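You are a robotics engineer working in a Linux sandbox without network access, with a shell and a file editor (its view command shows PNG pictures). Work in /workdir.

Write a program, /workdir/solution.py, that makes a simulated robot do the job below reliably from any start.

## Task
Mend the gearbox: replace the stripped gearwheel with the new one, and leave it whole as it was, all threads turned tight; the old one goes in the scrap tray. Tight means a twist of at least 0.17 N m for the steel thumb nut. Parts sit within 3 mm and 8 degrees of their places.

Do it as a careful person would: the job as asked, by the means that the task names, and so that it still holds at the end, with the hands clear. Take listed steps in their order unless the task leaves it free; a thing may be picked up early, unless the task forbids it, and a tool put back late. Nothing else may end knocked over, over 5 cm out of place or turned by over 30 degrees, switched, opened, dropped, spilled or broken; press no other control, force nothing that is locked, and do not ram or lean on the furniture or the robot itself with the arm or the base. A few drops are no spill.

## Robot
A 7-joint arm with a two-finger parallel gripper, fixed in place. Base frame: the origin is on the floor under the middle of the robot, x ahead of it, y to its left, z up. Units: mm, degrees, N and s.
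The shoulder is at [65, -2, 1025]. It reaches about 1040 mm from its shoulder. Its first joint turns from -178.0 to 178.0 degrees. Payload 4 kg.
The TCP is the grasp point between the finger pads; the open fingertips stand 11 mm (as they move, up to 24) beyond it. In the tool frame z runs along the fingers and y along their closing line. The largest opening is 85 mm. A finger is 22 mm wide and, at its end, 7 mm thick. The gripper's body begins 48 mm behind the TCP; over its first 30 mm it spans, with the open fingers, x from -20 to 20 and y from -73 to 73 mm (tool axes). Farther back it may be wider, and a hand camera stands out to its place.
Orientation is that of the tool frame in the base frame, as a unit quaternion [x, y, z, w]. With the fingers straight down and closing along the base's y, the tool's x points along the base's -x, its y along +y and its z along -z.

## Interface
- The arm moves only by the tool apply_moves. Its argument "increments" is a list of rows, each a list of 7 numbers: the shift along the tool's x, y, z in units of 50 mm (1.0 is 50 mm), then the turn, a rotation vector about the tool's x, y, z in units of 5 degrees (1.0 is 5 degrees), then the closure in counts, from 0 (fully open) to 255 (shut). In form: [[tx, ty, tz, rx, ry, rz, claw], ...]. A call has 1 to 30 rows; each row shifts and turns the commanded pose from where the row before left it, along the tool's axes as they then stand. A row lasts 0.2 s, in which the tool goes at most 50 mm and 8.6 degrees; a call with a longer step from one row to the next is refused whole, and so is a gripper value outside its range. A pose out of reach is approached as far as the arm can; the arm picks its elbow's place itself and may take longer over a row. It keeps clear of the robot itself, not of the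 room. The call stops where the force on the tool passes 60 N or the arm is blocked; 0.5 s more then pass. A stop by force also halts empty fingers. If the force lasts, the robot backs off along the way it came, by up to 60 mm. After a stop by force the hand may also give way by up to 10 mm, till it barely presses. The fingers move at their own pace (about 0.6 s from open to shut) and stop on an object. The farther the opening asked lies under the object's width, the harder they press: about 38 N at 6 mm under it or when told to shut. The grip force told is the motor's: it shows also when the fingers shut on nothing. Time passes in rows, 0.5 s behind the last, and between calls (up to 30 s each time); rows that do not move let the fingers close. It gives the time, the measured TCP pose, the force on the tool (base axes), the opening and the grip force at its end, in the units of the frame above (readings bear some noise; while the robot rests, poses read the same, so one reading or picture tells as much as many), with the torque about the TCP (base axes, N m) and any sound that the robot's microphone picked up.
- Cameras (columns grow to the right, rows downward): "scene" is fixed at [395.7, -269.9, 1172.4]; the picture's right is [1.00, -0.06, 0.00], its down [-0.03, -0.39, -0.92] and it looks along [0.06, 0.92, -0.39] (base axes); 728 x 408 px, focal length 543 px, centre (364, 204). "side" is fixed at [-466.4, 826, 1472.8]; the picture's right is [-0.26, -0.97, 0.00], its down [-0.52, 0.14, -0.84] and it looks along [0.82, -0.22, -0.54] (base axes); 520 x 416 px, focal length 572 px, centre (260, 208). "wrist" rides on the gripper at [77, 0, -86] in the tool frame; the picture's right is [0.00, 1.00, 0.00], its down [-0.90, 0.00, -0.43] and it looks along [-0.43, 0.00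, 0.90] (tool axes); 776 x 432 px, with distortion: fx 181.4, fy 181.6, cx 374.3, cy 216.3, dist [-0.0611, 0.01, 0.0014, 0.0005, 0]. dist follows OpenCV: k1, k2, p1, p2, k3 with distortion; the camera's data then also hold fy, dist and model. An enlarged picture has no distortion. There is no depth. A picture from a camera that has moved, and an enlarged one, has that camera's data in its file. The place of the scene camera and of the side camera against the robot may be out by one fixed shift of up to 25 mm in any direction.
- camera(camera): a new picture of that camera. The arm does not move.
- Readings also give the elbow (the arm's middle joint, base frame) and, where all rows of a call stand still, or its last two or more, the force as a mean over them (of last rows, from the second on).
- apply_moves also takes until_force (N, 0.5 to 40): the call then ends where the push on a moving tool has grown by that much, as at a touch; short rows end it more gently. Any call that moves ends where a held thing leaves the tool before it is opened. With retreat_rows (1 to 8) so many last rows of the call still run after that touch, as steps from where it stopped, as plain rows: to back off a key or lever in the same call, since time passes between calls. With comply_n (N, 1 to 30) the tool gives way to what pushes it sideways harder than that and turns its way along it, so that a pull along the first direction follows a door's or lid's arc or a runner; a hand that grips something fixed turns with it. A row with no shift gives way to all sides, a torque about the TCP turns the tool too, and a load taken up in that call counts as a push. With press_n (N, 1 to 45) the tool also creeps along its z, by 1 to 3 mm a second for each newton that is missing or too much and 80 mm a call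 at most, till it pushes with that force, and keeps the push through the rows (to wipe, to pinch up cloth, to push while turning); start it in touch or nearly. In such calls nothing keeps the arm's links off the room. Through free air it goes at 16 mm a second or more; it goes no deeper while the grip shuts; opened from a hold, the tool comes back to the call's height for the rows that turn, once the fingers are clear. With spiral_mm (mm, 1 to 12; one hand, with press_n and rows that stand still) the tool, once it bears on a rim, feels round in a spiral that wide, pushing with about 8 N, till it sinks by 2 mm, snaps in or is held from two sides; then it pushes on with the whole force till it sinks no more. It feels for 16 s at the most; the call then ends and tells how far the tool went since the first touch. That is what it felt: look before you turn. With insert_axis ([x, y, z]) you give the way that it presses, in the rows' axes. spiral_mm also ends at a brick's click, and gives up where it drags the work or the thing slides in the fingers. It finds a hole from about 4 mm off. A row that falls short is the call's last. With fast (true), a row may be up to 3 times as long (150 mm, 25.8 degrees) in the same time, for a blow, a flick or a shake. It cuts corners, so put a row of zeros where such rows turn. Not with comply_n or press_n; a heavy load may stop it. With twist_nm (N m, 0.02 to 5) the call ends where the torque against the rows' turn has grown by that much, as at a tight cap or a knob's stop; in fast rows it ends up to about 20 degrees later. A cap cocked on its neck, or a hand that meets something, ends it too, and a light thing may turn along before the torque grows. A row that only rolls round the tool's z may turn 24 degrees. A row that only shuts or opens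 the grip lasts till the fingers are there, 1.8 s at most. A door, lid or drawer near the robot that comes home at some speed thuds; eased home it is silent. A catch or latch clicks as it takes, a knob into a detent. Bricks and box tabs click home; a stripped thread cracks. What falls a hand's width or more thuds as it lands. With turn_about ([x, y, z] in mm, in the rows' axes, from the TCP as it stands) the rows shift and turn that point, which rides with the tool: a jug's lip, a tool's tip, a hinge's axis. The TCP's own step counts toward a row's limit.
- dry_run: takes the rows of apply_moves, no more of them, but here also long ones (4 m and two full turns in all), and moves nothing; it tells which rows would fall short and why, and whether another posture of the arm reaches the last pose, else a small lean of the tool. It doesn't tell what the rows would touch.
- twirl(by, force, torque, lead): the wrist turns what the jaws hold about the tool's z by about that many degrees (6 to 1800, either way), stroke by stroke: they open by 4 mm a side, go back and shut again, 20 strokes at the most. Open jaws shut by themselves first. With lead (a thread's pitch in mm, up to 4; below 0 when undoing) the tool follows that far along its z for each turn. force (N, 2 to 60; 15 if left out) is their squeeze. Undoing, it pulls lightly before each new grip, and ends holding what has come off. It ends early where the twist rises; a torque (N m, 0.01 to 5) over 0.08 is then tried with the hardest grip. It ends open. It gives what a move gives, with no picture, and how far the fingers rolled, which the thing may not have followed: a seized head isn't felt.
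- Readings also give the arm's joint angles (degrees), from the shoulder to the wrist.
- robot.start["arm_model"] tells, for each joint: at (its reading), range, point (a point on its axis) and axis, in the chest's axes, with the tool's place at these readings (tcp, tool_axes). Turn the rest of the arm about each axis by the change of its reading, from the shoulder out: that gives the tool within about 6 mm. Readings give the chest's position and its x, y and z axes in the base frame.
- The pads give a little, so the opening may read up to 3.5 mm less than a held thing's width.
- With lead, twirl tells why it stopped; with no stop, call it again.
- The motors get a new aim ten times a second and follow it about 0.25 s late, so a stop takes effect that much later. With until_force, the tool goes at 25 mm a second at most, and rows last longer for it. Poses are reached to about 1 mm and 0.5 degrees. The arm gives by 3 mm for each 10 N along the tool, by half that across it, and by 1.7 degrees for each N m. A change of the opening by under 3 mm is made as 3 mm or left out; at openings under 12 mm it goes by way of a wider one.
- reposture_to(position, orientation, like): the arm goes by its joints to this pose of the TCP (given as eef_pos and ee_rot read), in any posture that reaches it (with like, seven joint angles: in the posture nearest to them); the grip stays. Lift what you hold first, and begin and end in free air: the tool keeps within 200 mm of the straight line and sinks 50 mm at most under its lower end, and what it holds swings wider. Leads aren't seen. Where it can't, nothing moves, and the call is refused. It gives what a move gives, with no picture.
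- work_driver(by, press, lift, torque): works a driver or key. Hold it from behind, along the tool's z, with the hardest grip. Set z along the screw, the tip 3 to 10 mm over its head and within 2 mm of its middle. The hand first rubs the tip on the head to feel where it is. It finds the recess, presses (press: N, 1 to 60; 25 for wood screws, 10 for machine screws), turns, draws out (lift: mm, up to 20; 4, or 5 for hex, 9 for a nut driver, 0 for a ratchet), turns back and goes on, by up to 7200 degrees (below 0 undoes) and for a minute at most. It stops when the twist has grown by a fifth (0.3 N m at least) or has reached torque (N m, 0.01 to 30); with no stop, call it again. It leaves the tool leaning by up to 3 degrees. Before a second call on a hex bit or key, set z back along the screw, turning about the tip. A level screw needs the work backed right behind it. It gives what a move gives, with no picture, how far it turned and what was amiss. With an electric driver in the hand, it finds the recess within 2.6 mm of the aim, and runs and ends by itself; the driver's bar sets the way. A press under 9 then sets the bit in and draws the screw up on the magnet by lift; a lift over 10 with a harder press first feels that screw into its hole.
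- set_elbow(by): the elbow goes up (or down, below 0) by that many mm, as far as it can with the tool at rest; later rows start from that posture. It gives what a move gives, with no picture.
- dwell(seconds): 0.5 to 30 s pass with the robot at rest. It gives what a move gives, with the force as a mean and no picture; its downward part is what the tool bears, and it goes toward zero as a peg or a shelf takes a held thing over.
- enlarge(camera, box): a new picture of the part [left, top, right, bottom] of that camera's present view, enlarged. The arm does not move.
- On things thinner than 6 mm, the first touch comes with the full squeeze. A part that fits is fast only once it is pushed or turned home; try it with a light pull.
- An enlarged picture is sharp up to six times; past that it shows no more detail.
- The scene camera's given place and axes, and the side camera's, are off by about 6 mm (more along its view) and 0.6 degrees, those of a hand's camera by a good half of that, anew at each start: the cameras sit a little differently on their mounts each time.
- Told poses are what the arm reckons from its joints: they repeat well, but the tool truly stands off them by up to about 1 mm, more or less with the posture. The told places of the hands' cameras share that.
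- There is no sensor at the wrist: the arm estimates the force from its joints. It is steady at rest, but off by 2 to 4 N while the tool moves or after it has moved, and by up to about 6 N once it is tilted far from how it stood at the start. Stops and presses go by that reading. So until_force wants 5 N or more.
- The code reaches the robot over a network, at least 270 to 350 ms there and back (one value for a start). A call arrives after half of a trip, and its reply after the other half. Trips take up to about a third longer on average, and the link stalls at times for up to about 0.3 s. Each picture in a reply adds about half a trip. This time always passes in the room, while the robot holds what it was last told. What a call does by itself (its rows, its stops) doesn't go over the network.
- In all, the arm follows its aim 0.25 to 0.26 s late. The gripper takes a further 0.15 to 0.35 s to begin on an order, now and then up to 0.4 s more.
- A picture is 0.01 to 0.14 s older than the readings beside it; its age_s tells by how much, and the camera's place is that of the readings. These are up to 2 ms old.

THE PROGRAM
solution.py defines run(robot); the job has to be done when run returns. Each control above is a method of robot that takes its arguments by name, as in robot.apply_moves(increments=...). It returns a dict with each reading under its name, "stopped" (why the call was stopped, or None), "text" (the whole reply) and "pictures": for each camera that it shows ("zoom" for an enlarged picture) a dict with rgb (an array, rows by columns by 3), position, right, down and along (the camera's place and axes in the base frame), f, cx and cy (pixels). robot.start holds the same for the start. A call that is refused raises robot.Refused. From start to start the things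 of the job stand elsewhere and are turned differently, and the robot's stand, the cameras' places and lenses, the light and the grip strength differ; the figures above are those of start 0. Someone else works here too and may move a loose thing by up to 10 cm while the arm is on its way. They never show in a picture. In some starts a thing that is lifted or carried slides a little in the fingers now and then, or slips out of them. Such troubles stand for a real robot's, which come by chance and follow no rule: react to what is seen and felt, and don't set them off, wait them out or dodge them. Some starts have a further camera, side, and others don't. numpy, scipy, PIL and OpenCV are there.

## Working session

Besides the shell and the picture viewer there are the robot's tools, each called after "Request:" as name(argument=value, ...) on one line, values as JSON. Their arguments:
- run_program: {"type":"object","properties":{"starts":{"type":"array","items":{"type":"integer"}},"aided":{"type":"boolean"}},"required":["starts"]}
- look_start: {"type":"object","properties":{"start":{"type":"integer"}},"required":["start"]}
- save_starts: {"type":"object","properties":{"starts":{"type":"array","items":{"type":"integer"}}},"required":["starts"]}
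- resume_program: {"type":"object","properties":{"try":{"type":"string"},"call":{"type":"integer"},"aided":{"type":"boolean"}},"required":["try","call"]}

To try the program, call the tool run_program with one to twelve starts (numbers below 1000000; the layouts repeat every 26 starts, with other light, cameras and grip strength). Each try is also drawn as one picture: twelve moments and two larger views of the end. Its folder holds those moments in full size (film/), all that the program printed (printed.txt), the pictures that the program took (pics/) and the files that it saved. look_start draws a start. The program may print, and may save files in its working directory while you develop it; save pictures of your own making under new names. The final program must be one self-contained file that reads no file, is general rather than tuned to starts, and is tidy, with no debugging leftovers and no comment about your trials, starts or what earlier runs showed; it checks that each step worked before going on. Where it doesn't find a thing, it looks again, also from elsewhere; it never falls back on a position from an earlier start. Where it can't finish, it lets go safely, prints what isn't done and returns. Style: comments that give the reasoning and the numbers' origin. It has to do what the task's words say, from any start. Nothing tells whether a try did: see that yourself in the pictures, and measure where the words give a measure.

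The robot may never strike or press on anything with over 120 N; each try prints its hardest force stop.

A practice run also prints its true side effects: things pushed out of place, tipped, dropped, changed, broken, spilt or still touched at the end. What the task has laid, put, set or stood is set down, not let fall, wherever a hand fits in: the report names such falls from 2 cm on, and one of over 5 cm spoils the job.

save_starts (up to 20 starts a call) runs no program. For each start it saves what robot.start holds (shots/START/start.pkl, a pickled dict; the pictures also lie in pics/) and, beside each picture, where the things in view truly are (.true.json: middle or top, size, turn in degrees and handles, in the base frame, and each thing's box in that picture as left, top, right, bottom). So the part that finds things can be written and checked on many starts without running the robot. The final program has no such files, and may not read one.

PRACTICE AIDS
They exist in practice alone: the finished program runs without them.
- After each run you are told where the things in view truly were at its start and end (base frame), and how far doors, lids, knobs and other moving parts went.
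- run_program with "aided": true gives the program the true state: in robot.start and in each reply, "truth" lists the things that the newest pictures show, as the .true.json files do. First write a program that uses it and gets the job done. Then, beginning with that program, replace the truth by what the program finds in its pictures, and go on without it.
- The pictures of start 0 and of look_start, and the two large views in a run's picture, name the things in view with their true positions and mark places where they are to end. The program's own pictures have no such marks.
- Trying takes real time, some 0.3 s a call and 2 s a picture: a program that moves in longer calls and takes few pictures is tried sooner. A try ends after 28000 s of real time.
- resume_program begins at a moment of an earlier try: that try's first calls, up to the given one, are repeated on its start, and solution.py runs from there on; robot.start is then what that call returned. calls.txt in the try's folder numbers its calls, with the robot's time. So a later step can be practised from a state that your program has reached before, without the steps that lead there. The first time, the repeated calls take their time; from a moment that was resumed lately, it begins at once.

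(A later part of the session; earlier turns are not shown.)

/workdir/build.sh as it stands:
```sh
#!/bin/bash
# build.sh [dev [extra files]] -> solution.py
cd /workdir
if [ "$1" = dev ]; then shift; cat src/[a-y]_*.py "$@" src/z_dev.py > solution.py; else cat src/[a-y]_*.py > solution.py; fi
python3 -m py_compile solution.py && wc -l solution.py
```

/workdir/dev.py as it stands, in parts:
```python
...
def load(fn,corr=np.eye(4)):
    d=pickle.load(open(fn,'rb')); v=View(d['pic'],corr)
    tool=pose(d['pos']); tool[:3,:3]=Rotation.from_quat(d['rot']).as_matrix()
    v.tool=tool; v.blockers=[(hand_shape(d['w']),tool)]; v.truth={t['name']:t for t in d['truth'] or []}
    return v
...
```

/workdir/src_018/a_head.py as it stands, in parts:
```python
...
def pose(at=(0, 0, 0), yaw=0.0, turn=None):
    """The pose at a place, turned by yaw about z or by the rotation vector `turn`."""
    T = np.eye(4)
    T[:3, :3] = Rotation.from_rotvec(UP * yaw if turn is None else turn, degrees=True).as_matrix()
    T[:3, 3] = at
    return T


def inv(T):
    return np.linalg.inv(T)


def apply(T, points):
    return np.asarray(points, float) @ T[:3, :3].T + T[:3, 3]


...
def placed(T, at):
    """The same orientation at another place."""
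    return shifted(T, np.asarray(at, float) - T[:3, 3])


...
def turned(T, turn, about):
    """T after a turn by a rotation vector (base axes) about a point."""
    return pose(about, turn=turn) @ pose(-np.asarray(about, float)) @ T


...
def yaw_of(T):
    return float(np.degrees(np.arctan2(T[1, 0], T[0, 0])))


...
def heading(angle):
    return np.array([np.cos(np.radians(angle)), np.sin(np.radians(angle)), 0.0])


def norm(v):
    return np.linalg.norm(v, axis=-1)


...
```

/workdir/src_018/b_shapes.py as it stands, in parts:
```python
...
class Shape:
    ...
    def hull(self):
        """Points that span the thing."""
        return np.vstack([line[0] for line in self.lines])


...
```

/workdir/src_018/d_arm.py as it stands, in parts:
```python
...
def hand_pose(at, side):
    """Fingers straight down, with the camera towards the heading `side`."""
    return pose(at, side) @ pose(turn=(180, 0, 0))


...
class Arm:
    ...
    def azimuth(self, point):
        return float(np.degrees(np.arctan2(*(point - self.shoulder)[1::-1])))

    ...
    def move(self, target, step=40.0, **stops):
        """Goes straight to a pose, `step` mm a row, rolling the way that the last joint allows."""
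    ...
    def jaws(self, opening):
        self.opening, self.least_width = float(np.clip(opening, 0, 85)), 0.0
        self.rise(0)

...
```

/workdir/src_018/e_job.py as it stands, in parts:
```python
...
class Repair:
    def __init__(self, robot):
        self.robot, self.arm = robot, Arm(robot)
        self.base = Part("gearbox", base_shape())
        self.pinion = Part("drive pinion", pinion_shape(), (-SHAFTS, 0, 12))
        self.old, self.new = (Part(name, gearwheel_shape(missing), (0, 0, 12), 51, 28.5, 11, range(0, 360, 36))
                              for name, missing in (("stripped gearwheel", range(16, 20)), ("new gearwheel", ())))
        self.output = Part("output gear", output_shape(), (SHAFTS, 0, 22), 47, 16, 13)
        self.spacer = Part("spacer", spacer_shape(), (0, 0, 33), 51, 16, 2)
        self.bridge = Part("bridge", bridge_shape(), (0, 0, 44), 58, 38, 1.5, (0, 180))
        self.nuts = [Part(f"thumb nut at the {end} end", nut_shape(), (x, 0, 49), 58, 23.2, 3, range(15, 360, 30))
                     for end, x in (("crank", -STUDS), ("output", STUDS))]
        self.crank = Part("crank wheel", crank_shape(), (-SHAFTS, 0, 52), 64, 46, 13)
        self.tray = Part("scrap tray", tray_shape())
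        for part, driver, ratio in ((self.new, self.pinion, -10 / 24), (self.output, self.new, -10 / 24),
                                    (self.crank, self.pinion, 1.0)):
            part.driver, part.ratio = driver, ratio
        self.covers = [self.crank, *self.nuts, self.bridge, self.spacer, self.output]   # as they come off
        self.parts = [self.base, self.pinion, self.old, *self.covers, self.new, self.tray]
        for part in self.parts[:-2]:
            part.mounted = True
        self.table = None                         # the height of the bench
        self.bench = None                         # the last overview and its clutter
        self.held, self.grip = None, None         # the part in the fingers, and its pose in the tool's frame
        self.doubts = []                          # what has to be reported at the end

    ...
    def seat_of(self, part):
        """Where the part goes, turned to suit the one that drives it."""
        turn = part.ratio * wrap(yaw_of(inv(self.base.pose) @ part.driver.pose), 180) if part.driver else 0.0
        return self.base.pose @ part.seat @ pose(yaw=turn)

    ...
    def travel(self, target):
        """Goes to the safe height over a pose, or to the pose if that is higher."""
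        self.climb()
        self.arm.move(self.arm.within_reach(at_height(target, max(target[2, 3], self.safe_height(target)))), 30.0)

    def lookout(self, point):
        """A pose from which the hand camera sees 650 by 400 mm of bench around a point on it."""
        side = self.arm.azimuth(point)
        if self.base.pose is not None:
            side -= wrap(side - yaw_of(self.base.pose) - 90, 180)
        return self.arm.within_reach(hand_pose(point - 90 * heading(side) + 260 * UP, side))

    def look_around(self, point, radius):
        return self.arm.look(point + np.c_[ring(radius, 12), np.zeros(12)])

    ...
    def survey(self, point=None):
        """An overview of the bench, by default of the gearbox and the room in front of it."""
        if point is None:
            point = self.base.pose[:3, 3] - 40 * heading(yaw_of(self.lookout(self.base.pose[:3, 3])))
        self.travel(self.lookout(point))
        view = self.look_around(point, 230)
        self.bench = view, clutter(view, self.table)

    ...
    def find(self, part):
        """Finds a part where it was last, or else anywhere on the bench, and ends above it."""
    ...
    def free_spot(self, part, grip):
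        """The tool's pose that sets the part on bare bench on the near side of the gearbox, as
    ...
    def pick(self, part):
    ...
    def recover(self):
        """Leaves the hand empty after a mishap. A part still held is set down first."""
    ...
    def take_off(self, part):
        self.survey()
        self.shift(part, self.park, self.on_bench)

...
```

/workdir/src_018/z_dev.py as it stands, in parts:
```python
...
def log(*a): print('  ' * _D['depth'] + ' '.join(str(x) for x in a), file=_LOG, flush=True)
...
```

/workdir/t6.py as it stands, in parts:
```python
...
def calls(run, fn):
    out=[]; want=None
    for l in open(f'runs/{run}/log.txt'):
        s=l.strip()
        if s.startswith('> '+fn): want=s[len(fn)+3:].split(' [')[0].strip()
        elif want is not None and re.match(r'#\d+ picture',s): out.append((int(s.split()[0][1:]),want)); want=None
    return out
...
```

View /workdir/runs/018_start21/film.png

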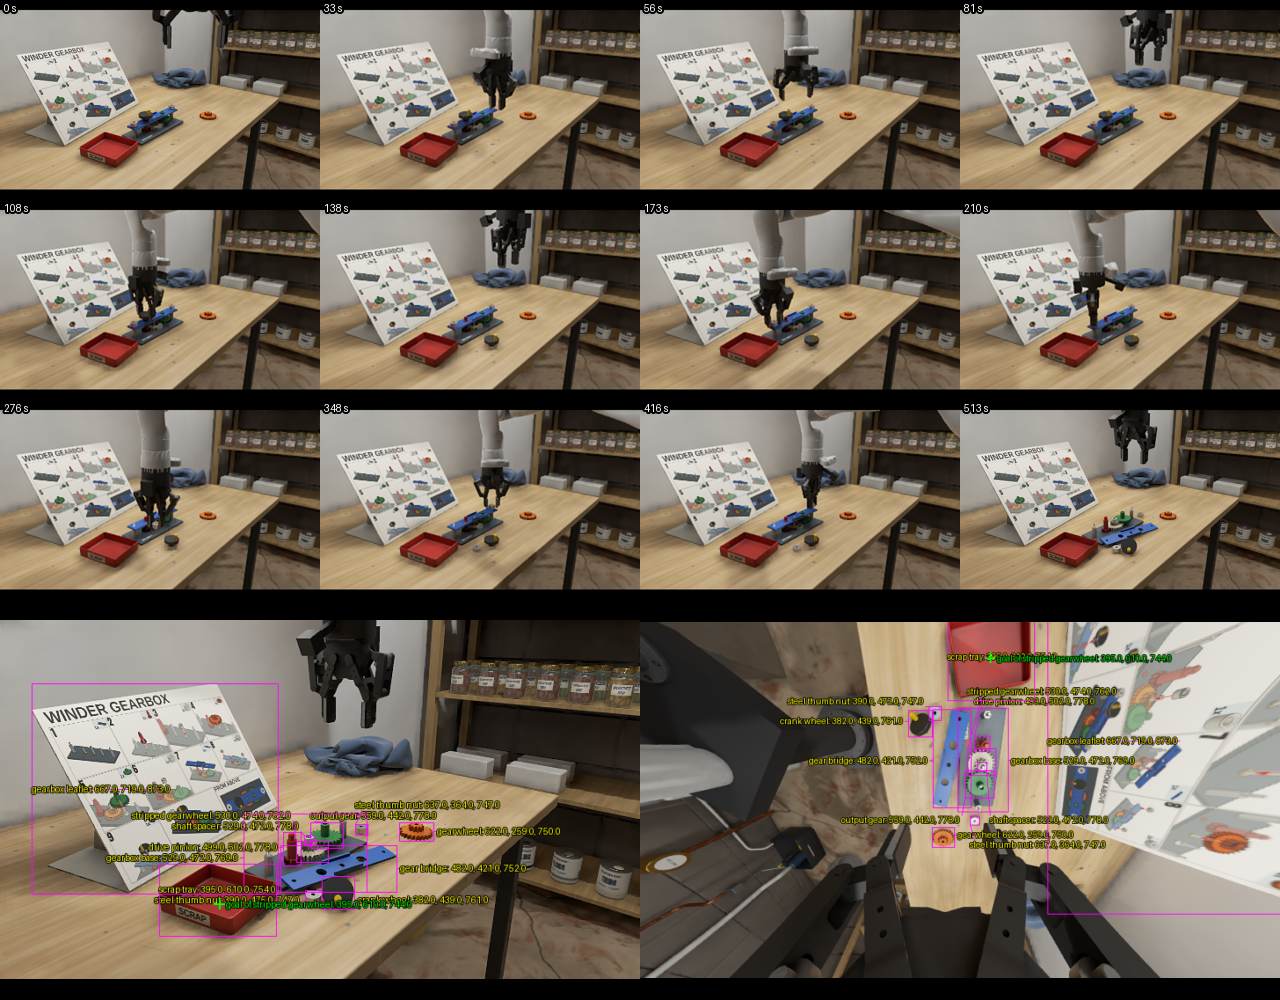

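```bash
cd /workdir && cat > x_data.py <<'EOF'

# experiment: drop parts on purpose and photograph how they lie
_NAMES = {'crank wheel': 'crank wheel', 'bridge': 'gear bridge', 'spacer': 'shaft spacer', 'output gear': 'output gear', 'stripped gearwheel': 'stripped gearwheel', 'new gearwheel': 'gearwheel'}
def _true(self, part):
    T = [t for t in _D['meta'][-1]['truth'] or [] if t['name'] == _NAMES.get(part.name, 'steel thumb nut') and 'centre' in t]
    if part in self.nuts:
        twin = [n for n in self.nuts if n is not part][0]
        T = [t for t in T if norm(np.array(t['centre'][:2]) - twin.pose[:2, 3]) > 14]
    return T[0] if T else None
def _drop(self, part, rng):
    arm = self.arm; arm.opening = 60
    self.survey(); ref = _D['calls']; stand = arm.aim; point = self.base.pose[:3, 3] - 40 * heading(yaw_of(stand)); stand = self.lookout(point)
    self.find(part); was = part.mounted; self.pick(part)
    a = arm.aim[:3, 3]
    b = (self.tray.pose if part is self.old else self.free_spot(part, self.grip) if was else self.seat_of(part))[:3, 3]
    s = rng.uniform(0, 1); at = a + s * (b - a) * [1, 1, 0] + np.r_[rng.normal(0, 8, 2), 6]
    lean = 3 if part is self.bridge else 9
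    arm.move(turned(placed(arm.aim, at), np.r_[rng.normal(0, lean, 2), rng.normal(0, 8)], at))
    arm.jaws(arm.width + 20); self.held = None; part.pose = pose((*at[:2], self.table)); arm.opening = 60
    self.survey(point); after = _D['calls']; t = _true(self, part)
    if t is None:
        log('SAMPLE', part.name, '|', ref, after, '| gone'); part.pose = None; return False
    c = np.array(t['centre']); calls = []
    easy = (t['tilt'] < 2 or part is self.spacer and t['tilt'] > 178) and t['foot_top_z'][0] < 741
    if not easy or rng.random() < .2:
        aim = c + rng.normal(0, 4, 3)
        for side in (-120, 0, 120):
            self.travel(hand_pose(aim, arm.azimuth(aim) + side)); self.look_around(aim, norm(part.hull[:, :2]).max() + 35); calls.append(_D['calls'])
    log('SAMPLE', part.name, '|', ref, after, *calls, '|', 'easy' if easy else 'hard', f's{s:.2f}', apply(inv(self.base.pose), c), 'tilt', t['tilt'], 'foot', t['foot_top_z'][0] - 740, 'went', round(norm(c[:2] - at[:2])))
    part.pose = pose((*c[:2], self.table), t['yaw'])
    return easy
def _data(self):
    rng = np.random.default_rng(int(self.robot.start['pictures']['wrist']['rgb'].sum()))
    order = [*self.covers, self.old, self.new]; first = rng.choice([0, 0, 1, 3, 4, 4, 5])
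    for k, part in enumerate(order):
        if k < first: self.take_off(part); continue
        for _ in range(4):
            try:
                if not _drop(self, part, rng): break
            except Mishap: self.recover()
            except Unfinished: self.recover(); break
Repair.steps = lambda self: [('prepare', self.prepare), ('data', partial(_data, self))]
EOF
./build.sh dev x_data.py; python3 - <<'EOF'
import pickle
s=pickle.load(open('/workdir/shots/0/start.pkl','rb')); print(s['arm_model'])
m=pickle.load(open('/workdir/runs/018_start21/meta.pkl','rb')); print([t for t in m[-1]['truth'] if 'bridge' in t['name']])
EOF
```

```text
1488 solution.py
{'at': [72.84, 19.03, -2.2, 86.31, 0.75, 74.68, 104.97], 'range': [[-175.0, 175.0], [-126.0, 126.0], [-175.0, 175.0], [2.0, 145.0], [-175.0, 175.0], [-117.0, 117.0], [-175.0, 175.0]], 'point': [[60.0, 0.0, -128.4], [65.1, -1.6, 0.0], [91.5, 62.1, 198.9], [105.5, 129.3, 397.8], [151.0, 325.2, 342.8], [177.1, 424.0, 314.8], [176.9, 424.0, 147.4]], 'axis': [[0.0, 0.0, 1.0], [-0.9555, 0.295, 0.0], [-0.0962, -0.3116, -0.9453], [-0.9655, 0.2601, 0.0125], [-0.2477, -0.9321, 0.2644], [-0.9665, 0.2568, -0.0001], [-0.0001, 0.0002, 1.0]], 'slides': [False, False, False, False, False, False, False], 'tcp': [176.9, 424.0, 5.3], 'tool_axes': [[-1.0, -0.0015, -0.0001], [-0.0015, 1.0, -0.0002], [0.0001, -0.0002, -1.0]]}
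[{'name': 'gear bridge', 'centre': [482.0, 421.0, 752.0], 'size': [216.0, 38.0, 12.0], 'yaw': -58.0, 'tilt': 9, 'foot_top_z': [740.0, 765.0]}]
```

Request:
run_program(starts=[26,27,29,30,31,32,35,36,37,38,39,40], aided=true)

```text
start 26: the program ran to its end; ended at 673 s after 277 calls; force stops 0; side effects: gb stripped was dropped, not set down; picture: runs/019_start26/film.png
truly, at the start (base frame, mm): drive pinion middle [499.0, 502.0, 778.0], turned -45.0 degrees; gearwheel middle [631.0, 233.0, 750.0], turned -46.0 degrees; output gear middle [559.0, 442.0, 778.0], turned -45.0 degrees; gear bridge middle [529.0, 472.0, 790.0], turned -45.0 degrees; crank wheel middle [499.0, 502.0, 812.0], turned -45.0 degrees; steel thumb nut middle [462.0, 540.0, 796.0], turned -45.0 degrees; steel thumb nut middle [596.0, 405.0, 796.0], turned -45.0 degrees; stripped gearwheel middle [530.0, 474.0, 762.0], turned -45.0 degrees; scrap top [347.0, 672.0, 744.0], turned -24.0 degrees; roller cheek middle [125.0, 748.0, 750.0], turned -32.0 degrees; scrap tray middle [347.0, 672.0, 754.0], turned -24.0 degrees
truly, at the end (base frame, mm): 
The gearbox is mended.

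start 27: the program ran to its end; ended at 714 s after 295 calls; force stops 0; side effects: none; picture: runs/019_start27/film.png
truly, at the start (base frame, mm): drive pinion middle [428.0, 502.0, 778.0], turned -45.0 degrees; gearwheel middle [542.0, 208.0, 750.0], turned 142.0 degrees; output gear middle [488.0, 442.0, 778.0], turned -45.0 degrees; gear bridge middle [458.0, 472.0, 790.0], turned -45.0 degrees; crank wheel middle [428.0, 502.0, 812.0], turned -45.0 degrees; steel thumb nut middle [391.0, 540.0, 796.0], turned -45.0 degrees; steel thumb nut middle [525.0, 405.0, 796.0], turned -45.0 degrees; stripped gearwheel middle [460.0, 474.0, 762.0], turned -45.0 degrees; scrap top [296.0, 634.0, 744.0], turned -71.0 degrees; scrap tray middle [296.0, 634.0, 754.0], turned -71.0 degrees; roller cheek middle [55.0, 748.0, 750.0], turned -32.0 degrees
truly, at the end (base frame, mm): drive pinion middle [428.0, 502.0, 778.0], turned -45.0 degrees; gearwheel middle [448.0, 402.0, 760.0], turned -165.0 degrees; shaft spacer middle [488.0, 442.0, 757.0], turned -45.0 degrees; shaft spacer middle [490.0, 404.0, 755.0], turned -20.0 degrees; output gear middle [546.0, 344.0, 765.0], turned -42.0 degrees; gear bridge middle [401.0, 412.0, 752.0], turned -58.0 degrees; crank wheel middle [308.0, 425.0, 761.0], turned -104.0 degrees; steel thumb nut middle [319.0, 520.0, 747.0], turned -44.0 degrees; steel thumb nut middle [567.0, 365.0, 747.0], turned 165.0 degrees; stripped gearwheel middle [337.0, 544.0, 751.0], turned -78.0 degrees; scrap top [295.0, 635.0, 744.0], turned -71.0 degrees; gearbox base middle [458.0, 472.0, 769.0], turned -45.0 degrees; gearbox leaflet middle [597.0, 685.0, 873.0], turned -53.0 degrees; scrap tray middle [295.0, 635.0, 754.0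], turned -71.0 degrees
The gearbox is mended.

start 29: the program ran to its end; ended at 639 s after 267 calls; force stops 0; side effects: none; picture: runs/019_start29/film.png
truly, at the start (base frame, mm): drive pinion middle [464.0, 538.0, 778.0], turned -45.0 degrees; gearwheel middle [581.0, 334.0, 750.0], turned -145.0 degrees; output gear middle [524.0, 478.0, 778.0], turned -45.0 degrees; gear bridge middle [494.0, 508.0, 790.0], turned -45.0 degrees; crank wheel middle [464.0, 538.0, 812.0], turned -45.0 degrees; steel thumb nut middle [426.0, 575.0, 796.0], turned -45.0 degrees; steel thumb nut middle [561.0, 441.0, 796.0], turned -45.0 degrees; stripped gearwheel middle [495.0, 509.0, 762.0], turned -45.0 degrees; scrap top [282.0, 659.0, 744.0], turned -61.0 degrees; scrap tray middle [282.0, 659.0, 754.0], turned -61.0 degrees; gearbox base middle [494.0, 508.0, 769.0], turned -45.0 degrees
truly, at the end (base frame, mm): 
The gearbox is mended.

start 30: the program ran to its end; ended at 653 s after 270 calls; force stops 0; side effects: none; picture: runs/019_start30/film.png
truly, at the start (base frame, mm): drive pinion middle [464.0, 467.0, 778.0], turned -45.0 degrees; gearwheel middle [681.0, 280.0, 750.0], turned -21.0 degrees; shaft spacer middle [494.0, 437.0, 778.0], turned -45.0 degrees; output gear middle [524.0, 407.0, 778.0], turned -45.0 degrees; gear bridge middle [494.0, 437.0, 790.0], turned -45.0 degrees; crank wheel middle [464.0, 467.0, 812.0], turned -45.0 degrees; steel thumb nut middle [426.0, 504.0, 796.0], turned -45.0 degrees; steel thumb nut middle [561.0, 370.0, 796.0], turned -45.0 degrees; stripped gearwheel middle [495.0, 439.0, 762.0], turned -45.0 degrees; scrap top [275.0, 625.0, 744.0], turned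 -30.0 degrees; gearbox base middle [494.0, 437.0, 769.0], turned -45.0 degrees; scrap tray middle [275.0, 625.0, 754.0], turned -30.0 degrees
truly, at the end (base frame, mm): drive pinion middle [463.0, 467.0, 778.0], turned -45.0 degrees; gearwheel middle [620.0, 362.0, 759.0], turned 3.0 degrees; shaft spacer middle [523.0, 406.0, 757.0], turned -45.0 degrees; shaft spacer middle [452.0, 446.0, 755.0], turned -40.0 degrees; output gear middle [447.0, 335.0, 761.0], turned -36.0 degrees; gear bridge middle [490.0, 292.0, 746.0], turned -45.0 degrees; crank wheel middle [387.0, 391.0, 760.0], turned -45.0 degrees; steel thumb nut middle [375.0, 530.0, 747.0], turned -46.0 degrees; steel thumb nut middle [600.0, 330.0, 747.0], turned 163.0 degrees; stripped gearwheel middle [284.0, 599.0, 754.0], turned -40.0 degrees; scrap top [275.0, 625.0, 744.0], turned -30.0 degrees; gearbox base middle [493.0, 437.0, 769.0], turned -45.0 degrees; gearbox leaflet middle [676.0, 595.0, 873.0], turned -61.0 degrees
The gearbox is mended.

start 31: the program ran to its end; ended at 4 s after 2 calls; force stops 0; side effects: none; picture: runs/019_start31/film.png
truly, at the start (base frame, mm): drive pinion middle [499.0, 432.0, 778.0], turned -45.0 degrees; gearwheel middle [528.0, 226.0, 750.0], turned -155.0 degrees; shaft spacer middle [529.0, 402.0, 778.0], turned -45.0 degrees; output gear middle [559.0, 372.0, 778.0], turned -45.0 degrees; gear bridge middle [529.0, 402.0, 790.0], turned -45.0 degrees; crank wheel middle [499.0, 432.0, 812.0], turned -45.0 degrees; steel thumb nut middle [462.0, 469.0, 796.0], turned -45.0 degrees; steel thumb nut middle [596.0, 334.0, 796.0], turned -45.0 degrees; stripped gearwheel middle [530.0, 403.0, 762.0], turned -45.0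 degrees; scrap top [312.0, 564.0, 744.0], turned -23.0 degrees
truly, at the end (base frame, mm): drive pinion middle [499.0, 432.0, 778.0], turned -45.0 degrees; gearwheel middle [528.0, 226.0, 750.0], turned -155.0 degrees; shaft spacer middle [529.0, 402.0, 778.0], turned -45.0 degrees; output gear middle [559.0, 372.0, 778.0], turned -45.0 degrees; gear bridge middle [529.0, 402.0, 790.0], turned -45.0 degrees; crank wheel middle [499.0, 432.0, 812.0], turned -45.0 degrees; steel thumb nut middle [462.0, 469.0, 796.0], turned -45.0 degrees; steel thumb nut middle [596.0, 334.0, 796.0], turned -45.0 degrees; stripped gearwheel middle [530.0, 403.0, 762.0], turned -45.0 degrees; scrap top [312.0, 564.0, 744.0], turned -23.0 degrees; gearbox base middle [529.0, 402.0, 769.0], turned -45.0 degrees
Stopped: the arm did not get there (out of reach). Not done: prepare; data.

start 32: the program ran to its end; ended at 542 s after 244 calls; force stops 0; side effects: none; picture: runs/019_start32/film.png
truly, at the start (base frame, mm): drive pinion middle [428.0, 502.0, 778.0], turned -45.0 degrees; gearwheel middle [534.0, 226.0, 750.0], turned 43.0 degrees; output gear middle [488.0, 442.0, 778.0], turned -45.0 degrees; gear bridge middle [458.0, 472.0, 790.0], turned -45.0 degrees; crank wheel middle [428.0, 502.0, 812.0], turned -45.0 degrees; steel thumb nut middle [391.0, 540.0, 796.0], turned -45.0 degrees; steel thumb nut middle [525.0, 405.0, 796.0], turned -45.0 degrees; stripped gearwheel middle [460.0, 474.0, 762.0], turned -45.0 degrees; scrap top [234.0, 743.0, 744.0], turned -46.0 degrees; gearbox base middle [458.0, 472.0, 769.0], turned -45.0 degrees; scrap tray middle [234.0, 743.0, 754.0], turned -46.0 degrees; roller cheek middle [55.0,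 748.0, 750.0], turned -32.0 degrees
truly, at the end (base frame, mm): 
The gearbox is mended.

start 35: the program ran to its end; ended at 892 s after 386 calls; force stops 0; side effects: none; picture: runs/019_start35/film.png
truly, at the start (base frame, mm): drive pinion middle [428.0, 361.0, 778.0], turned -45.0 degrees; gearwheel middle [548.0, 158.0, 750.0], turned 89.0 degrees; shaft spacer middle [458.0, 331.0, 778.0], turned -45.0 degrees; output gear middle [488.0, 301.0, 778.0], turned -45.0 degrees; gear bridge middle [458.0, 331.0, 790.0], turned -45.0 degrees; crank wheel middle [428.0, 361.0, 812.0], turned -45.0 degrees; steel thumb nut middle [391.0, 398.0, 796.0], turned -45.0 degrees; steel thumb nut middle [525.0, 264.0, 796.0], turned -45.0 degrees; stripped gearwheel middle [460.0, 332.0, 762.0], turned -45.0 degrees; scrap top [271.0, 535.0, 744.0], turned -57.0 degrees; roller cheek middle [55.0, 607.0, 750.0], turned -32.0 degrees; scrap tray middle [271.0, 535.0, 754.0], turned -57.0 degrees
truly, at the end (base frame, mm): drive pinion middle [428.0, 361.0, 778.0], turned -45.0 degrees; gearwheel middle [462.0, 296.0, 781.0], turned 97.0 degrees; shaft spacer middle [385.0, 271.0, 745.0], turned -63.0 degrees; output gear middle [414.0, 255.0, 766.0], turned -33.0 degrees; gear bridge middle [407.0, 297.0, 751.0], turned -45.0 degrees; crank wheel middle [328.0, 325.0, 752.0], turned -100.0 degrees; steel thumb nut middle [46.0, 209.0, 58.0], turned -39.0 degrees; steel thumb nut middle [373.0, 216.0, 752.0], turned 8.0 degrees; stripped gearwheel middle [301.0, 510.0, 768.0], turned -94.0 degrees; scrap top [270.0, 535.0, 744.0], turned -57.0 degrees; gearbox base middle [458.0, 331.0, 769.0], turned -45.0 degrees; gearbox leaflet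 middle [648.0, 488.0, 873.0], turned -36.0 degrees; scrap tray middle [270.0, 535.0, 754.0], turned -57.0 degrees
The gearbox is mended.

start 36: the program ran to its end; ended at 780 s after 356 calls; force stops 0; side effects: none; picture: runs/019_start36/film.png
truly, at the start (base frame, mm): drive pinion middle [393.0, 396.0, 778.0], turned -45.0 degrees; gearwheel middle [535.0, 190.0, 750.0], turned -127.0 degrees; output gear middle [453.0, 336.0, 778.0], turned -45.0 degrees; gear bridge middle [423.0, 366.0, 790.0], turned -45.0 degrees; crank wheel middle [393.0, 396.0, 812.0], turned -45.0 degrees; steel thumb nut middle [356.0, 433.0, 796.0], turned -45.0 degrees; steel thumb nut middle [490.0, 299.0, 796.0], turned -45.0 degrees; stripped gearwheel middle [424.0, 368.0, 762.0], turned -45.0 degrees; scrap top [201.0, 554.0, 744.0], turned -31.0 degrees; scrap tray middle [201.0, 554.0, 754.0], turned -31.0 degrees; roller cheek middle [19.0, 642.0, 750.0], turned -32.0 degrees
truly, at the end (base frame, mm): drive pinion middle [392.0, 396.0, 778.0], turned -45.0 degrees; gearwheel middle [452.0, 294.0, 765.0], turned -123.0 degrees; shaft spacer middle [452.0, 337.0, 757.0], turned -43.0 degrees; shaft spacer middle [289.0, 335.0, 748.0], turned -32.0 degrees; output gear middle [406.0, 243.0, 760.0], turned -79.0 degrees; gear bridge middle [389.0, 313.0, 751.0], turned -45.0 degrees; crank wheel middle [289.0, 366.0, 752.0], turned -103.0 degrees; steel thumb nut middle [350.0, 517.0, 747.0], turned 93.0 degrees; steel thumb nut middle [437.0, 198.0, 747.0], turned 136.0 degrees; stripped gearwheel middle [296.0, 502.0, 750.0], turned 171.0 degrees; scrap top [200.0, 554.0, 744.0], turned -31.0 degrees; gearbox base middle [422.0,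 367.0, 769.0], turned -45.0 degrees; gearbox leaflet middle [638.0, 621.0, 873.0], turned -45.0 degrees; scrap tray middle [200.0, 554.0, 754.0], turned -31.0 degrees
The gearbox is mended.

start 37: the program ran to its end; ended at 687 s after 283 calls; force stops 0; side effects: none; picture: runs/019_start37/film.png
truly, at the start (base frame, mm): drive pinion middle [464.0, 396.0, 778.0], turned -45.0 degrees; gearwheel middle [718.0, 177.0, 750.0], turned 58.0 degrees; output gear middle [524.0, 336.0, 778.0], turned -45.0 degrees; gear bridge middle [494.0, 366.0, 790.0], turned -45.0 degrees; crank wheel middle [464.0, 396.0, 812.0], turned -45.0 degrees; steel thumb nut middle [426.0, 433.0, 796.0], turned -45.0 degrees; steel thumb nut middle [561.0, 299.0, 796.0], turned -45.0 degrees; stripped gearwheel middle [495.0, 368.0, 762.0], turned -45.0 degrees; scrap top [308.0, 587.0, 744.0], turned -64.0 degrees; gearbox base middle [494.0, 366.0, 769.0], turned -45.0 degrees
truly, at the end (base frame, mm): drive pinion middle [463.0, 396.0, 778.0], turned -45.0 degrees; gearwheel middle [538.0, 390.0, 760.0], turned 50.0 degrees; shaft spacer middle [523.0, 336.0, 757.0], turned -45.0 degrees; shaft spacer middle [422.0, 358.0, 748.0], turned -84.0 degrees; output gear middle [582.0, 209.0, 756.0], turned -41.0 degrees; gear bridge middle [490.0, 222.0, 746.0], turned -45.0 degrees; crank wheel middle [388.0, 319.0, 760.0], turned -44.0 degrees; steel thumb nut middle [376.0, 461.0, 747.0], turned -45.0 degrees; steel thumb nut middle [601.0, 259.0, 747.0], turned 164.0 degrees; stripped gearwheel middle [385.0, 492.0, 751.0], turned 82.0 degrees; scrap top [308.0, 587.0, 744.0], turned -64.0 degrees; gearbox base middle [493.0, 366.0, 769.0],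 turned -45.0 degrees; gearbox leaflet middle [708.0, 507.0, 873.0], turned -29.0 degrees; scrap tray middle [308.0, 587.0, 754.0], turned -64.0 degrees
The gearbox is mended.

start 38: the program ran to its end; ended at 616 s after 270 calls; force stops 0; side effects: gb stripped was dropped, not set down; picture: runs/019_start38/film.png
truly, at the start (base frame, mm): drive pinion middle [393.0, 396.0, 778.0], turned -45.0 degrees; gearwheel middle [454.0, 148.0, 750.0], turned -75.0 degrees; output gear middle [453.0, 336.0, 778.0], turned -45.0 degrees; gear bridge middle [423.0, 366.0, 790.0], turned -45.0 degrees; crank wheel middle [393.0, 396.0, 812.0], turned -45.0 degrees; steel thumb nut middle [356.0, 433.0, 796.0], turned -45.0 degrees; steel thumb nut middle [490.0, 299.0, 796.0], turned -45.0 degrees; stripped gearwheel middle [424.0, 368.0, 762.0], turned -45.0 degrees; scrap top [193.0, 504.0, 744.0], turned -42.0 degrees; gearbox base middle [423.0, 366.0, 769.0], turned -45.0 degrees
truly, at the end (base frame, mm): drive pinion middle [393.0, 396.0, 778.0], turned -45.0 degrees; gearwheel middle [425.0, 329.0, 778.0], turned -81.0 degrees; shaft spacer middle [344.0, 310.0, 748.0], turned -134.0 degrees; output gear middle [387.0, 294.0, 761.0], turned -45.0 degrees; gear bridge middle [307.0, 249.0, 746.0], turned -45.0 degrees; crank wheel middle [316.0, 320.0, 760.0], turned -44.0 degrees; steel thumb nut middle [306.0, 463.0, 747.0], turned -45.0 degrees; steel thumb nut middle [522.0, 250.0, 747.0], turned 135.0 degrees; stripped gearwheel middle [204.0, 490.0, 754.0], turned -79.0 degrees; scrap top [193.0, 504.0, 744.0], turned -42.0 degrees; gearbox base middle [423.0, 366.0, 769.0], turned -45.0 degrees; gearbox leaflet middle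 [609.0, 599.0, 873.0], turned -57.0 degrees; scrap tray middle [193.0, 504.0, 754.0], turned -42.0 degrees
The gearbox is mended.

start 39: the program ran to its end; ended at 657 s after 273 calls; force stops 0; side effects: none; picture: runs/019_start39/film.png
truly, at the start (base frame, mm): drive pinion middle [499.0, 361.0, 778.0], turned -45.0 degrees; gearwheel middle [719.0, 53.0, 750.0], turned 135.0 degrees; output gear middle [559.0, 301.0, 778.0], turned -45.0 degrees; gear bridge middle [529.0, 331.0, 790.0], turned -45.0 degrees; crank wheel middle [499.0, 361.0, 812.0], turned -45.0 degrees; steel thumb nut middle [462.0, 398.0, 796.0], turned -45.0 degrees; steel thumb nut middle [596.0, 264.0, 796.0], turned -45.0 degrees; stripped gearwheel middle [530.0, 332.0, 762.0], turned -45.0 degrees; scrap top [287.0, 498.0, 744.0], turned -29.0 degrees; scrap tray middle [287.0, 498.0, 754.0], turned -29.0 degrees; roller cheek middle [125.0, 607.0, 750.0], turned -32.0 degrees
truly, at the end (base frame, mm): drive pinion middle [499.0, 361.0, 778.0], turned -45.0 degrees; gearwheel middle [664.0, 222.0, 751.0], turned 8.0 degrees; shaft spacer middle [559.0, 301.0, 757.0], turned -45.0 degrees; shaft spacer middle [454.0, 293.0, 750.0], turned -46.0 degrees; output gear middle [452.0, 187.0, 756.0], turned -55.0 degrees; gear bridge middle [503.0, 265.0, 746.0], turned -45.0 degrees; crank wheel middle [422.0, 285.0, 760.0], turned -44.0 degrees; steel thumb nut middle [414.0, 429.0, 747.0], turned -15.0 degrees; steel thumb nut middle [629.0, 215.0, 747.0], turned 135.0 degrees; stripped gearwheel middle [450.0, 363.0, 760.0], turned -37.0 degrees; scrap top [287.0, 498.0, 744.0], turned -29.0 degrees; gearbox base middle [529.0, 331.0, 769.0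], turned -45.0 degrees; gearbox leaflet middle [700.0, 539.0, 873.0], turned -55.0 degrees
The gearbox is mended.

start 40: the program ran to its end; ended at 646 s after 274 calls; force stops 0; side effects: none; picture: runs/019_start40/film.png
truly, at the start (base frame, mm): drive pinion middle [464.0, 467.0, 778.0], turned -45.0 degrees; gearwheel middle [613.0, 240.0, 750.0], turned -73.0 degrees; output gear middle [524.0, 407.0, 778.0], turned -45.0 degrees; gear bridge middle [494.0, 437.0, 790.0], turned -45.0 degrees; crank wheel middle [464.0, 467.0, 812.0], turned -45.0 degrees; steel thumb nut middle [426.0, 504.0, 796.0], turned -45.0 degrees; steel thumb nut middle [561.0, 370.0, 796.0], turned -45.0 degrees; stripped gearwheel middle [495.0, 439.0, 762.0], turned -45.0 degrees; scrap top [276.0, 633.0, 744.0], turned -35.0 degrees; gearbox base middle [494.0, 437.0, 769.0], turned -45.0 degrees
truly, at the end (base frame, mm): drive pinion middle [463.0, 467.0, 778.0], turned -45.0 degrees; gearwheel middle [524.0, 389.0, 783.0], turned -41.0 degrees; shaft spacer middle [523.0, 406.0, 757.0], turned -45.0 degrees; shaft spacer middle [433.0, 402.0, 748.0], turned 89.0 degrees; output gear middle [481.0, 348.0, 762.0], turned -40.0 degrees; gear bridge middle [526.0, 482.0, 754.0], turned -34.0 degrees; crank wheel middle [387.0, 391.0, 760.0], turned -45.0 degrees; steel thumb nut middle [387.0, 543.0, 747.0], turned -74.0 degrees; steel thumb nut middle [592.0, 319.0, 747.0], turned 135.0 degrees; stripped gearwheel middle [384.0, 587.0, 757.0], turned -60.0 degrees; scrap top [276.0, 633.0, 744.0], turned -35.0 degrees; gearbox base middle [493.0, 437.0, 769.0], turned -45.0 degrees; gearbox leaflet middle [662.0, 659.0, 873.0], turned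 -57.0 degrees; scrap tray middle [276.0, 633.0, 754.0], turned -35.0 degrees
The gearbox is mended.
```

```bash
cd /workdir
grep SAMPLE runs/019*/log.txt | sed -E 's/runs.019_start//; s/.log.txt: *SAMPLE//; s/ +/ /g; s/thumb nut at the //; s/(\.[0-9])[0-9]+/\1/g' | awk '/hard|gone/ {print} /easy/ {n++} END {print n, "easy"}'; cat runs/019_start31/log.txt | cut -c1-500; grep -c Traceback runs/019*/log.txt | grep -v :0
```

```text
26 crank end | 109 120 122 124 126 | hard s0.0 [-186.3 16.9 6.9] tilt 180 foot 0.0 went 54
26 output end | 187 198 | gone
26 bridge | 200 214 | gone
26 spacer | 216 230 | gone
26 output gear | 232 246 | gone
26 stripped gearwheel | 248 262 | gone
26 new gearwheel | 264 275 | gone
27 spacer | 197 211 213 215 217 | hard s0.6 [ 67.8 -28.8 14.4] tilt 0 foot 10.0 went 12
27 output gear | 219 233 235 237 239 | hard s0.8 [151.9 -29.2 24.8] tilt 18 foot 0.0 went 7
27 stripped gearwheel | 241 255 257 259 261 | hard s0.5 [-137.2 -36.2 10.4] tilt 176 foot -3.0 went 37
27 new gearwheel | 276 287 289 291 293 | hard s0.9 [ 41.6 -57.7 19.4] tilt 159 foot -1.0 went 54
29 crank end | 55 105 107 109 111 | hard s0.5 [-123.5 23.8 7.0] tilt 180 foot 0.0 went 41
29 output end | 113 164 166 168 170 | hard s0.4 [ 90.7 -41.9 17.0] tilt 0 foot 10.0 went 2
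29 bridge | 172 186 188 190 192 | hard s0.1 [ 0.9 -74.4 11.9] tilt 7 foot 0.0 went 62
29 spacer | 194 208 210 212 214 | hard s0.4 [-35.3 -27.1 17.9] tilt 90 foot 7.0 went 7
29 output gear | 216 230 232 234 236 | hard s0.4 [ 29.2 -50.7 32.9 ] tilt 14 foot 7.0 went 18
29 stripped gearwheel | 238 252 | gone
29 new gearwheel | 254 265 | gone
30 spacer | 185 199 201 203 205 | hard s0.3 [-34.8 -23.2 14.6] tilt 0 foot 10.0 went 13
30 output gear | 207 221 223 225 227 | hard s0.5 [ 40.1 -105.3 20.9] tilt 0 foot 5.0 went 2
30 stripped gearwheel | 229 243 245 247 249 | hard s0.8 [-261.6 -33.9 13.8] tilt 0 foot 4.0 went 39
30 new gearwheel | 251 262 264 266 268 | hard s0.4 [143.4 36.3 18.8] tilt 16 foot -3.0 went 30
32 crank wheel | 40 54 56 58 60 | hard s0.2 [ -37.5 -157.7 12.5] tilt 150 foot -19.0 went 124
32 crank end | 62 112 | gone
32 output end | 114 165 | gone
32 bridge | 167 181 | gone
32 spacer | 183 197 | gone
32 output gear | 199 213 | gone
32 stripped gearwheel | 215 229 | gone
32 new gearwheel | 231 242 | gone
35 crank wheel | 36 50 52 54 56 | hard s0.3 [-89.2 -86.7 12.2] tilt 150 foot -19.0 went 57
35 bridge | 225 236 238 240 242 | hard s0.6 [-12.3 -55.1 12.0] tilt 20 foot 0.0 went 15
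35 output gear | 284 298 300 302 304 | hard s0.6 [ 22.7 -83.8 26.1] tilt 20 foot -4.0 went 5
35 stripped gearwheel | 335 346 348 350 352 | hard s0.7 [-237.5 16.2 28.0] tilt 26 foot 0.0 went 6
35 new gearwheel | 363 378 380 382 384 | hard s0.7 [ 27.6 -20.7 41.0] tilt 48 foot 0.0 went 5
36 crank wheel | 36 50 52 54 56 | hard s0.3 [-66.1 -89.2 20.4] tilt 44 foot -10.0 went 54
36 crank end | 109 124 126 128 130 | hard s0.9 [-157.3 53.9 6.0] tilt 180 foot 0.0 went 67
36 output end | 132 183 185 187 189 | hard s0.1 [ 129.3 -109.7 6.1] tilt 180 foot 0.0 went 119
36 bridge | 207 218 220 222 224 | hard s0.5 [ 14.3 -55.3 13.1] tilt 16 foot 0.0 went 3
36 spacer | 261 272 274 276 278 | hard s0.0 [ -72.1 -118.0 6.7] tilt 90 foot -2.0 went 10
36 output gear | 296 307 309 311 313 | hard s0.4 [ 76.2 -99.0 19.1] tilt 8 foot -2.0 went 44
36 stripped gearwheel | 315 329 331 333 335 | hard s0.3 [-185.5 5.0 9.0] tilt 180 foot 0.0 went 84
36 new gearwheel | 337 348 350 352 354 | hard s0.6 [ 71.9 -31.2 24.0] tilt 8 foot 9.0 went 3
37 spacer | 185 199 201 203 205 | hard s0.6 [-46.7 -57.0 7.7] tilt 90 foot 0.0 went 8
37 output gear | 207 221 223 225 227 | hard s0.6 [147.1 -33.2 23.7 ] tilt 16 foot -1.0 went 9
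37 stripped gearwheel | 229 243 245 247 249 | hard s0.3 [-167.2 11.7 10.4] tilt 176 foot -2.0 went 57
37 new gearwheel | 264 275 277 279 281 | hard s0.8 [13.0 47.6 19.4] tilt 18 foot -1.0 went 43
38 spacer | 185 199 201 203 205 | hard s0.8 [-15.0 -95.5 8.5] tilt 90 foot -2.0 went 36
38 output gear | 207 221 223 225 227 | hard s0.7 [ 26.6 -73.5 21.5] tilt 10 foot 0.0 went 10
38 stripped gearwheel | 229 243 245 247 249 | hard s0.7 [-241.1 -67.8 14.5] tilt 0 foot 4.0 went 32
38 new gearwheel | 251 262 264 266 268 | hard s0.8 [ 28.8 -24.8 38.5] tilt 39 foot 9.0 went 4
39 bridge | 166 180 182 184 186 | hard s0.3 [ 29.3 -65.7 11.4] tilt 15 foot 0.0 went 23
39 spacer | 188 202 204 206 208 | hard s0.8 [-24.6 -82.6 11.2] tilt 15 foot 3.0 went 41
39 output gear | 210 224 226 228 230 | hard s0.6 [ 35.6 -99.1 24.4] tilt 16 foot -1.0 went 19
39 stripped gearwheel | 232 246 248 250 252 | hard s0.2 [-77.5 -33.8 20.3] tilt 0 foot 10.0 went 13
39 new gearwheel | 254 265 267 269 271 | hard s0.6 [173.5 17.8 11.3] tilt 176 foot -2.0 went 65
40 bridge | 167 181 183 185 187 | hard s0.0 [-9.2 55.6 13.6] tilt 12 foot 0.0 went 48
40 spacer | 189 203 205 207 209 | hard s0.4 [-17.9 -66.7 7.5] tilt 90 foot -2.0 went 38
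40 output gear | 211 225 227 229 231 | hard s0.6 [ 54.1 -70.8 21.8] tilt 10 foot 0.0 went 6
40 stripped gearwheel | 233 247 249 251 253 | hard s0.6 [-183.7 28.8 16.5] tilt 13 foot -3.0 went 28
40 new gearwheel | 255 266 268 270 272 | hard s0.8 [ 55.4 -10.9 42.5] tilt 61 foot 0.0 went 10
11 easy
> find_gearbox [rt 0]
  #1 t2.9 n27 d[-159.92  -46.9    40.09] r-220.2  pos [460.1, 113.7, 1042.0] F [-1.1, 0.7, 1.4] Tz -0.04 w 85.1 0.0 j7 175.6 
  !! Mishap the arm did not get there (out of reach)
> stand_clear [rt 2]
  > recover [rt 2]
    #2 t4.0 n1 d[0. 0. 0.] r-0.0  pos [460.0, 113.6, 1042.2] F [-1.1, 0.7, 1.4] Tz -0.04 w 85.1 0.2 j7 175.5 
```

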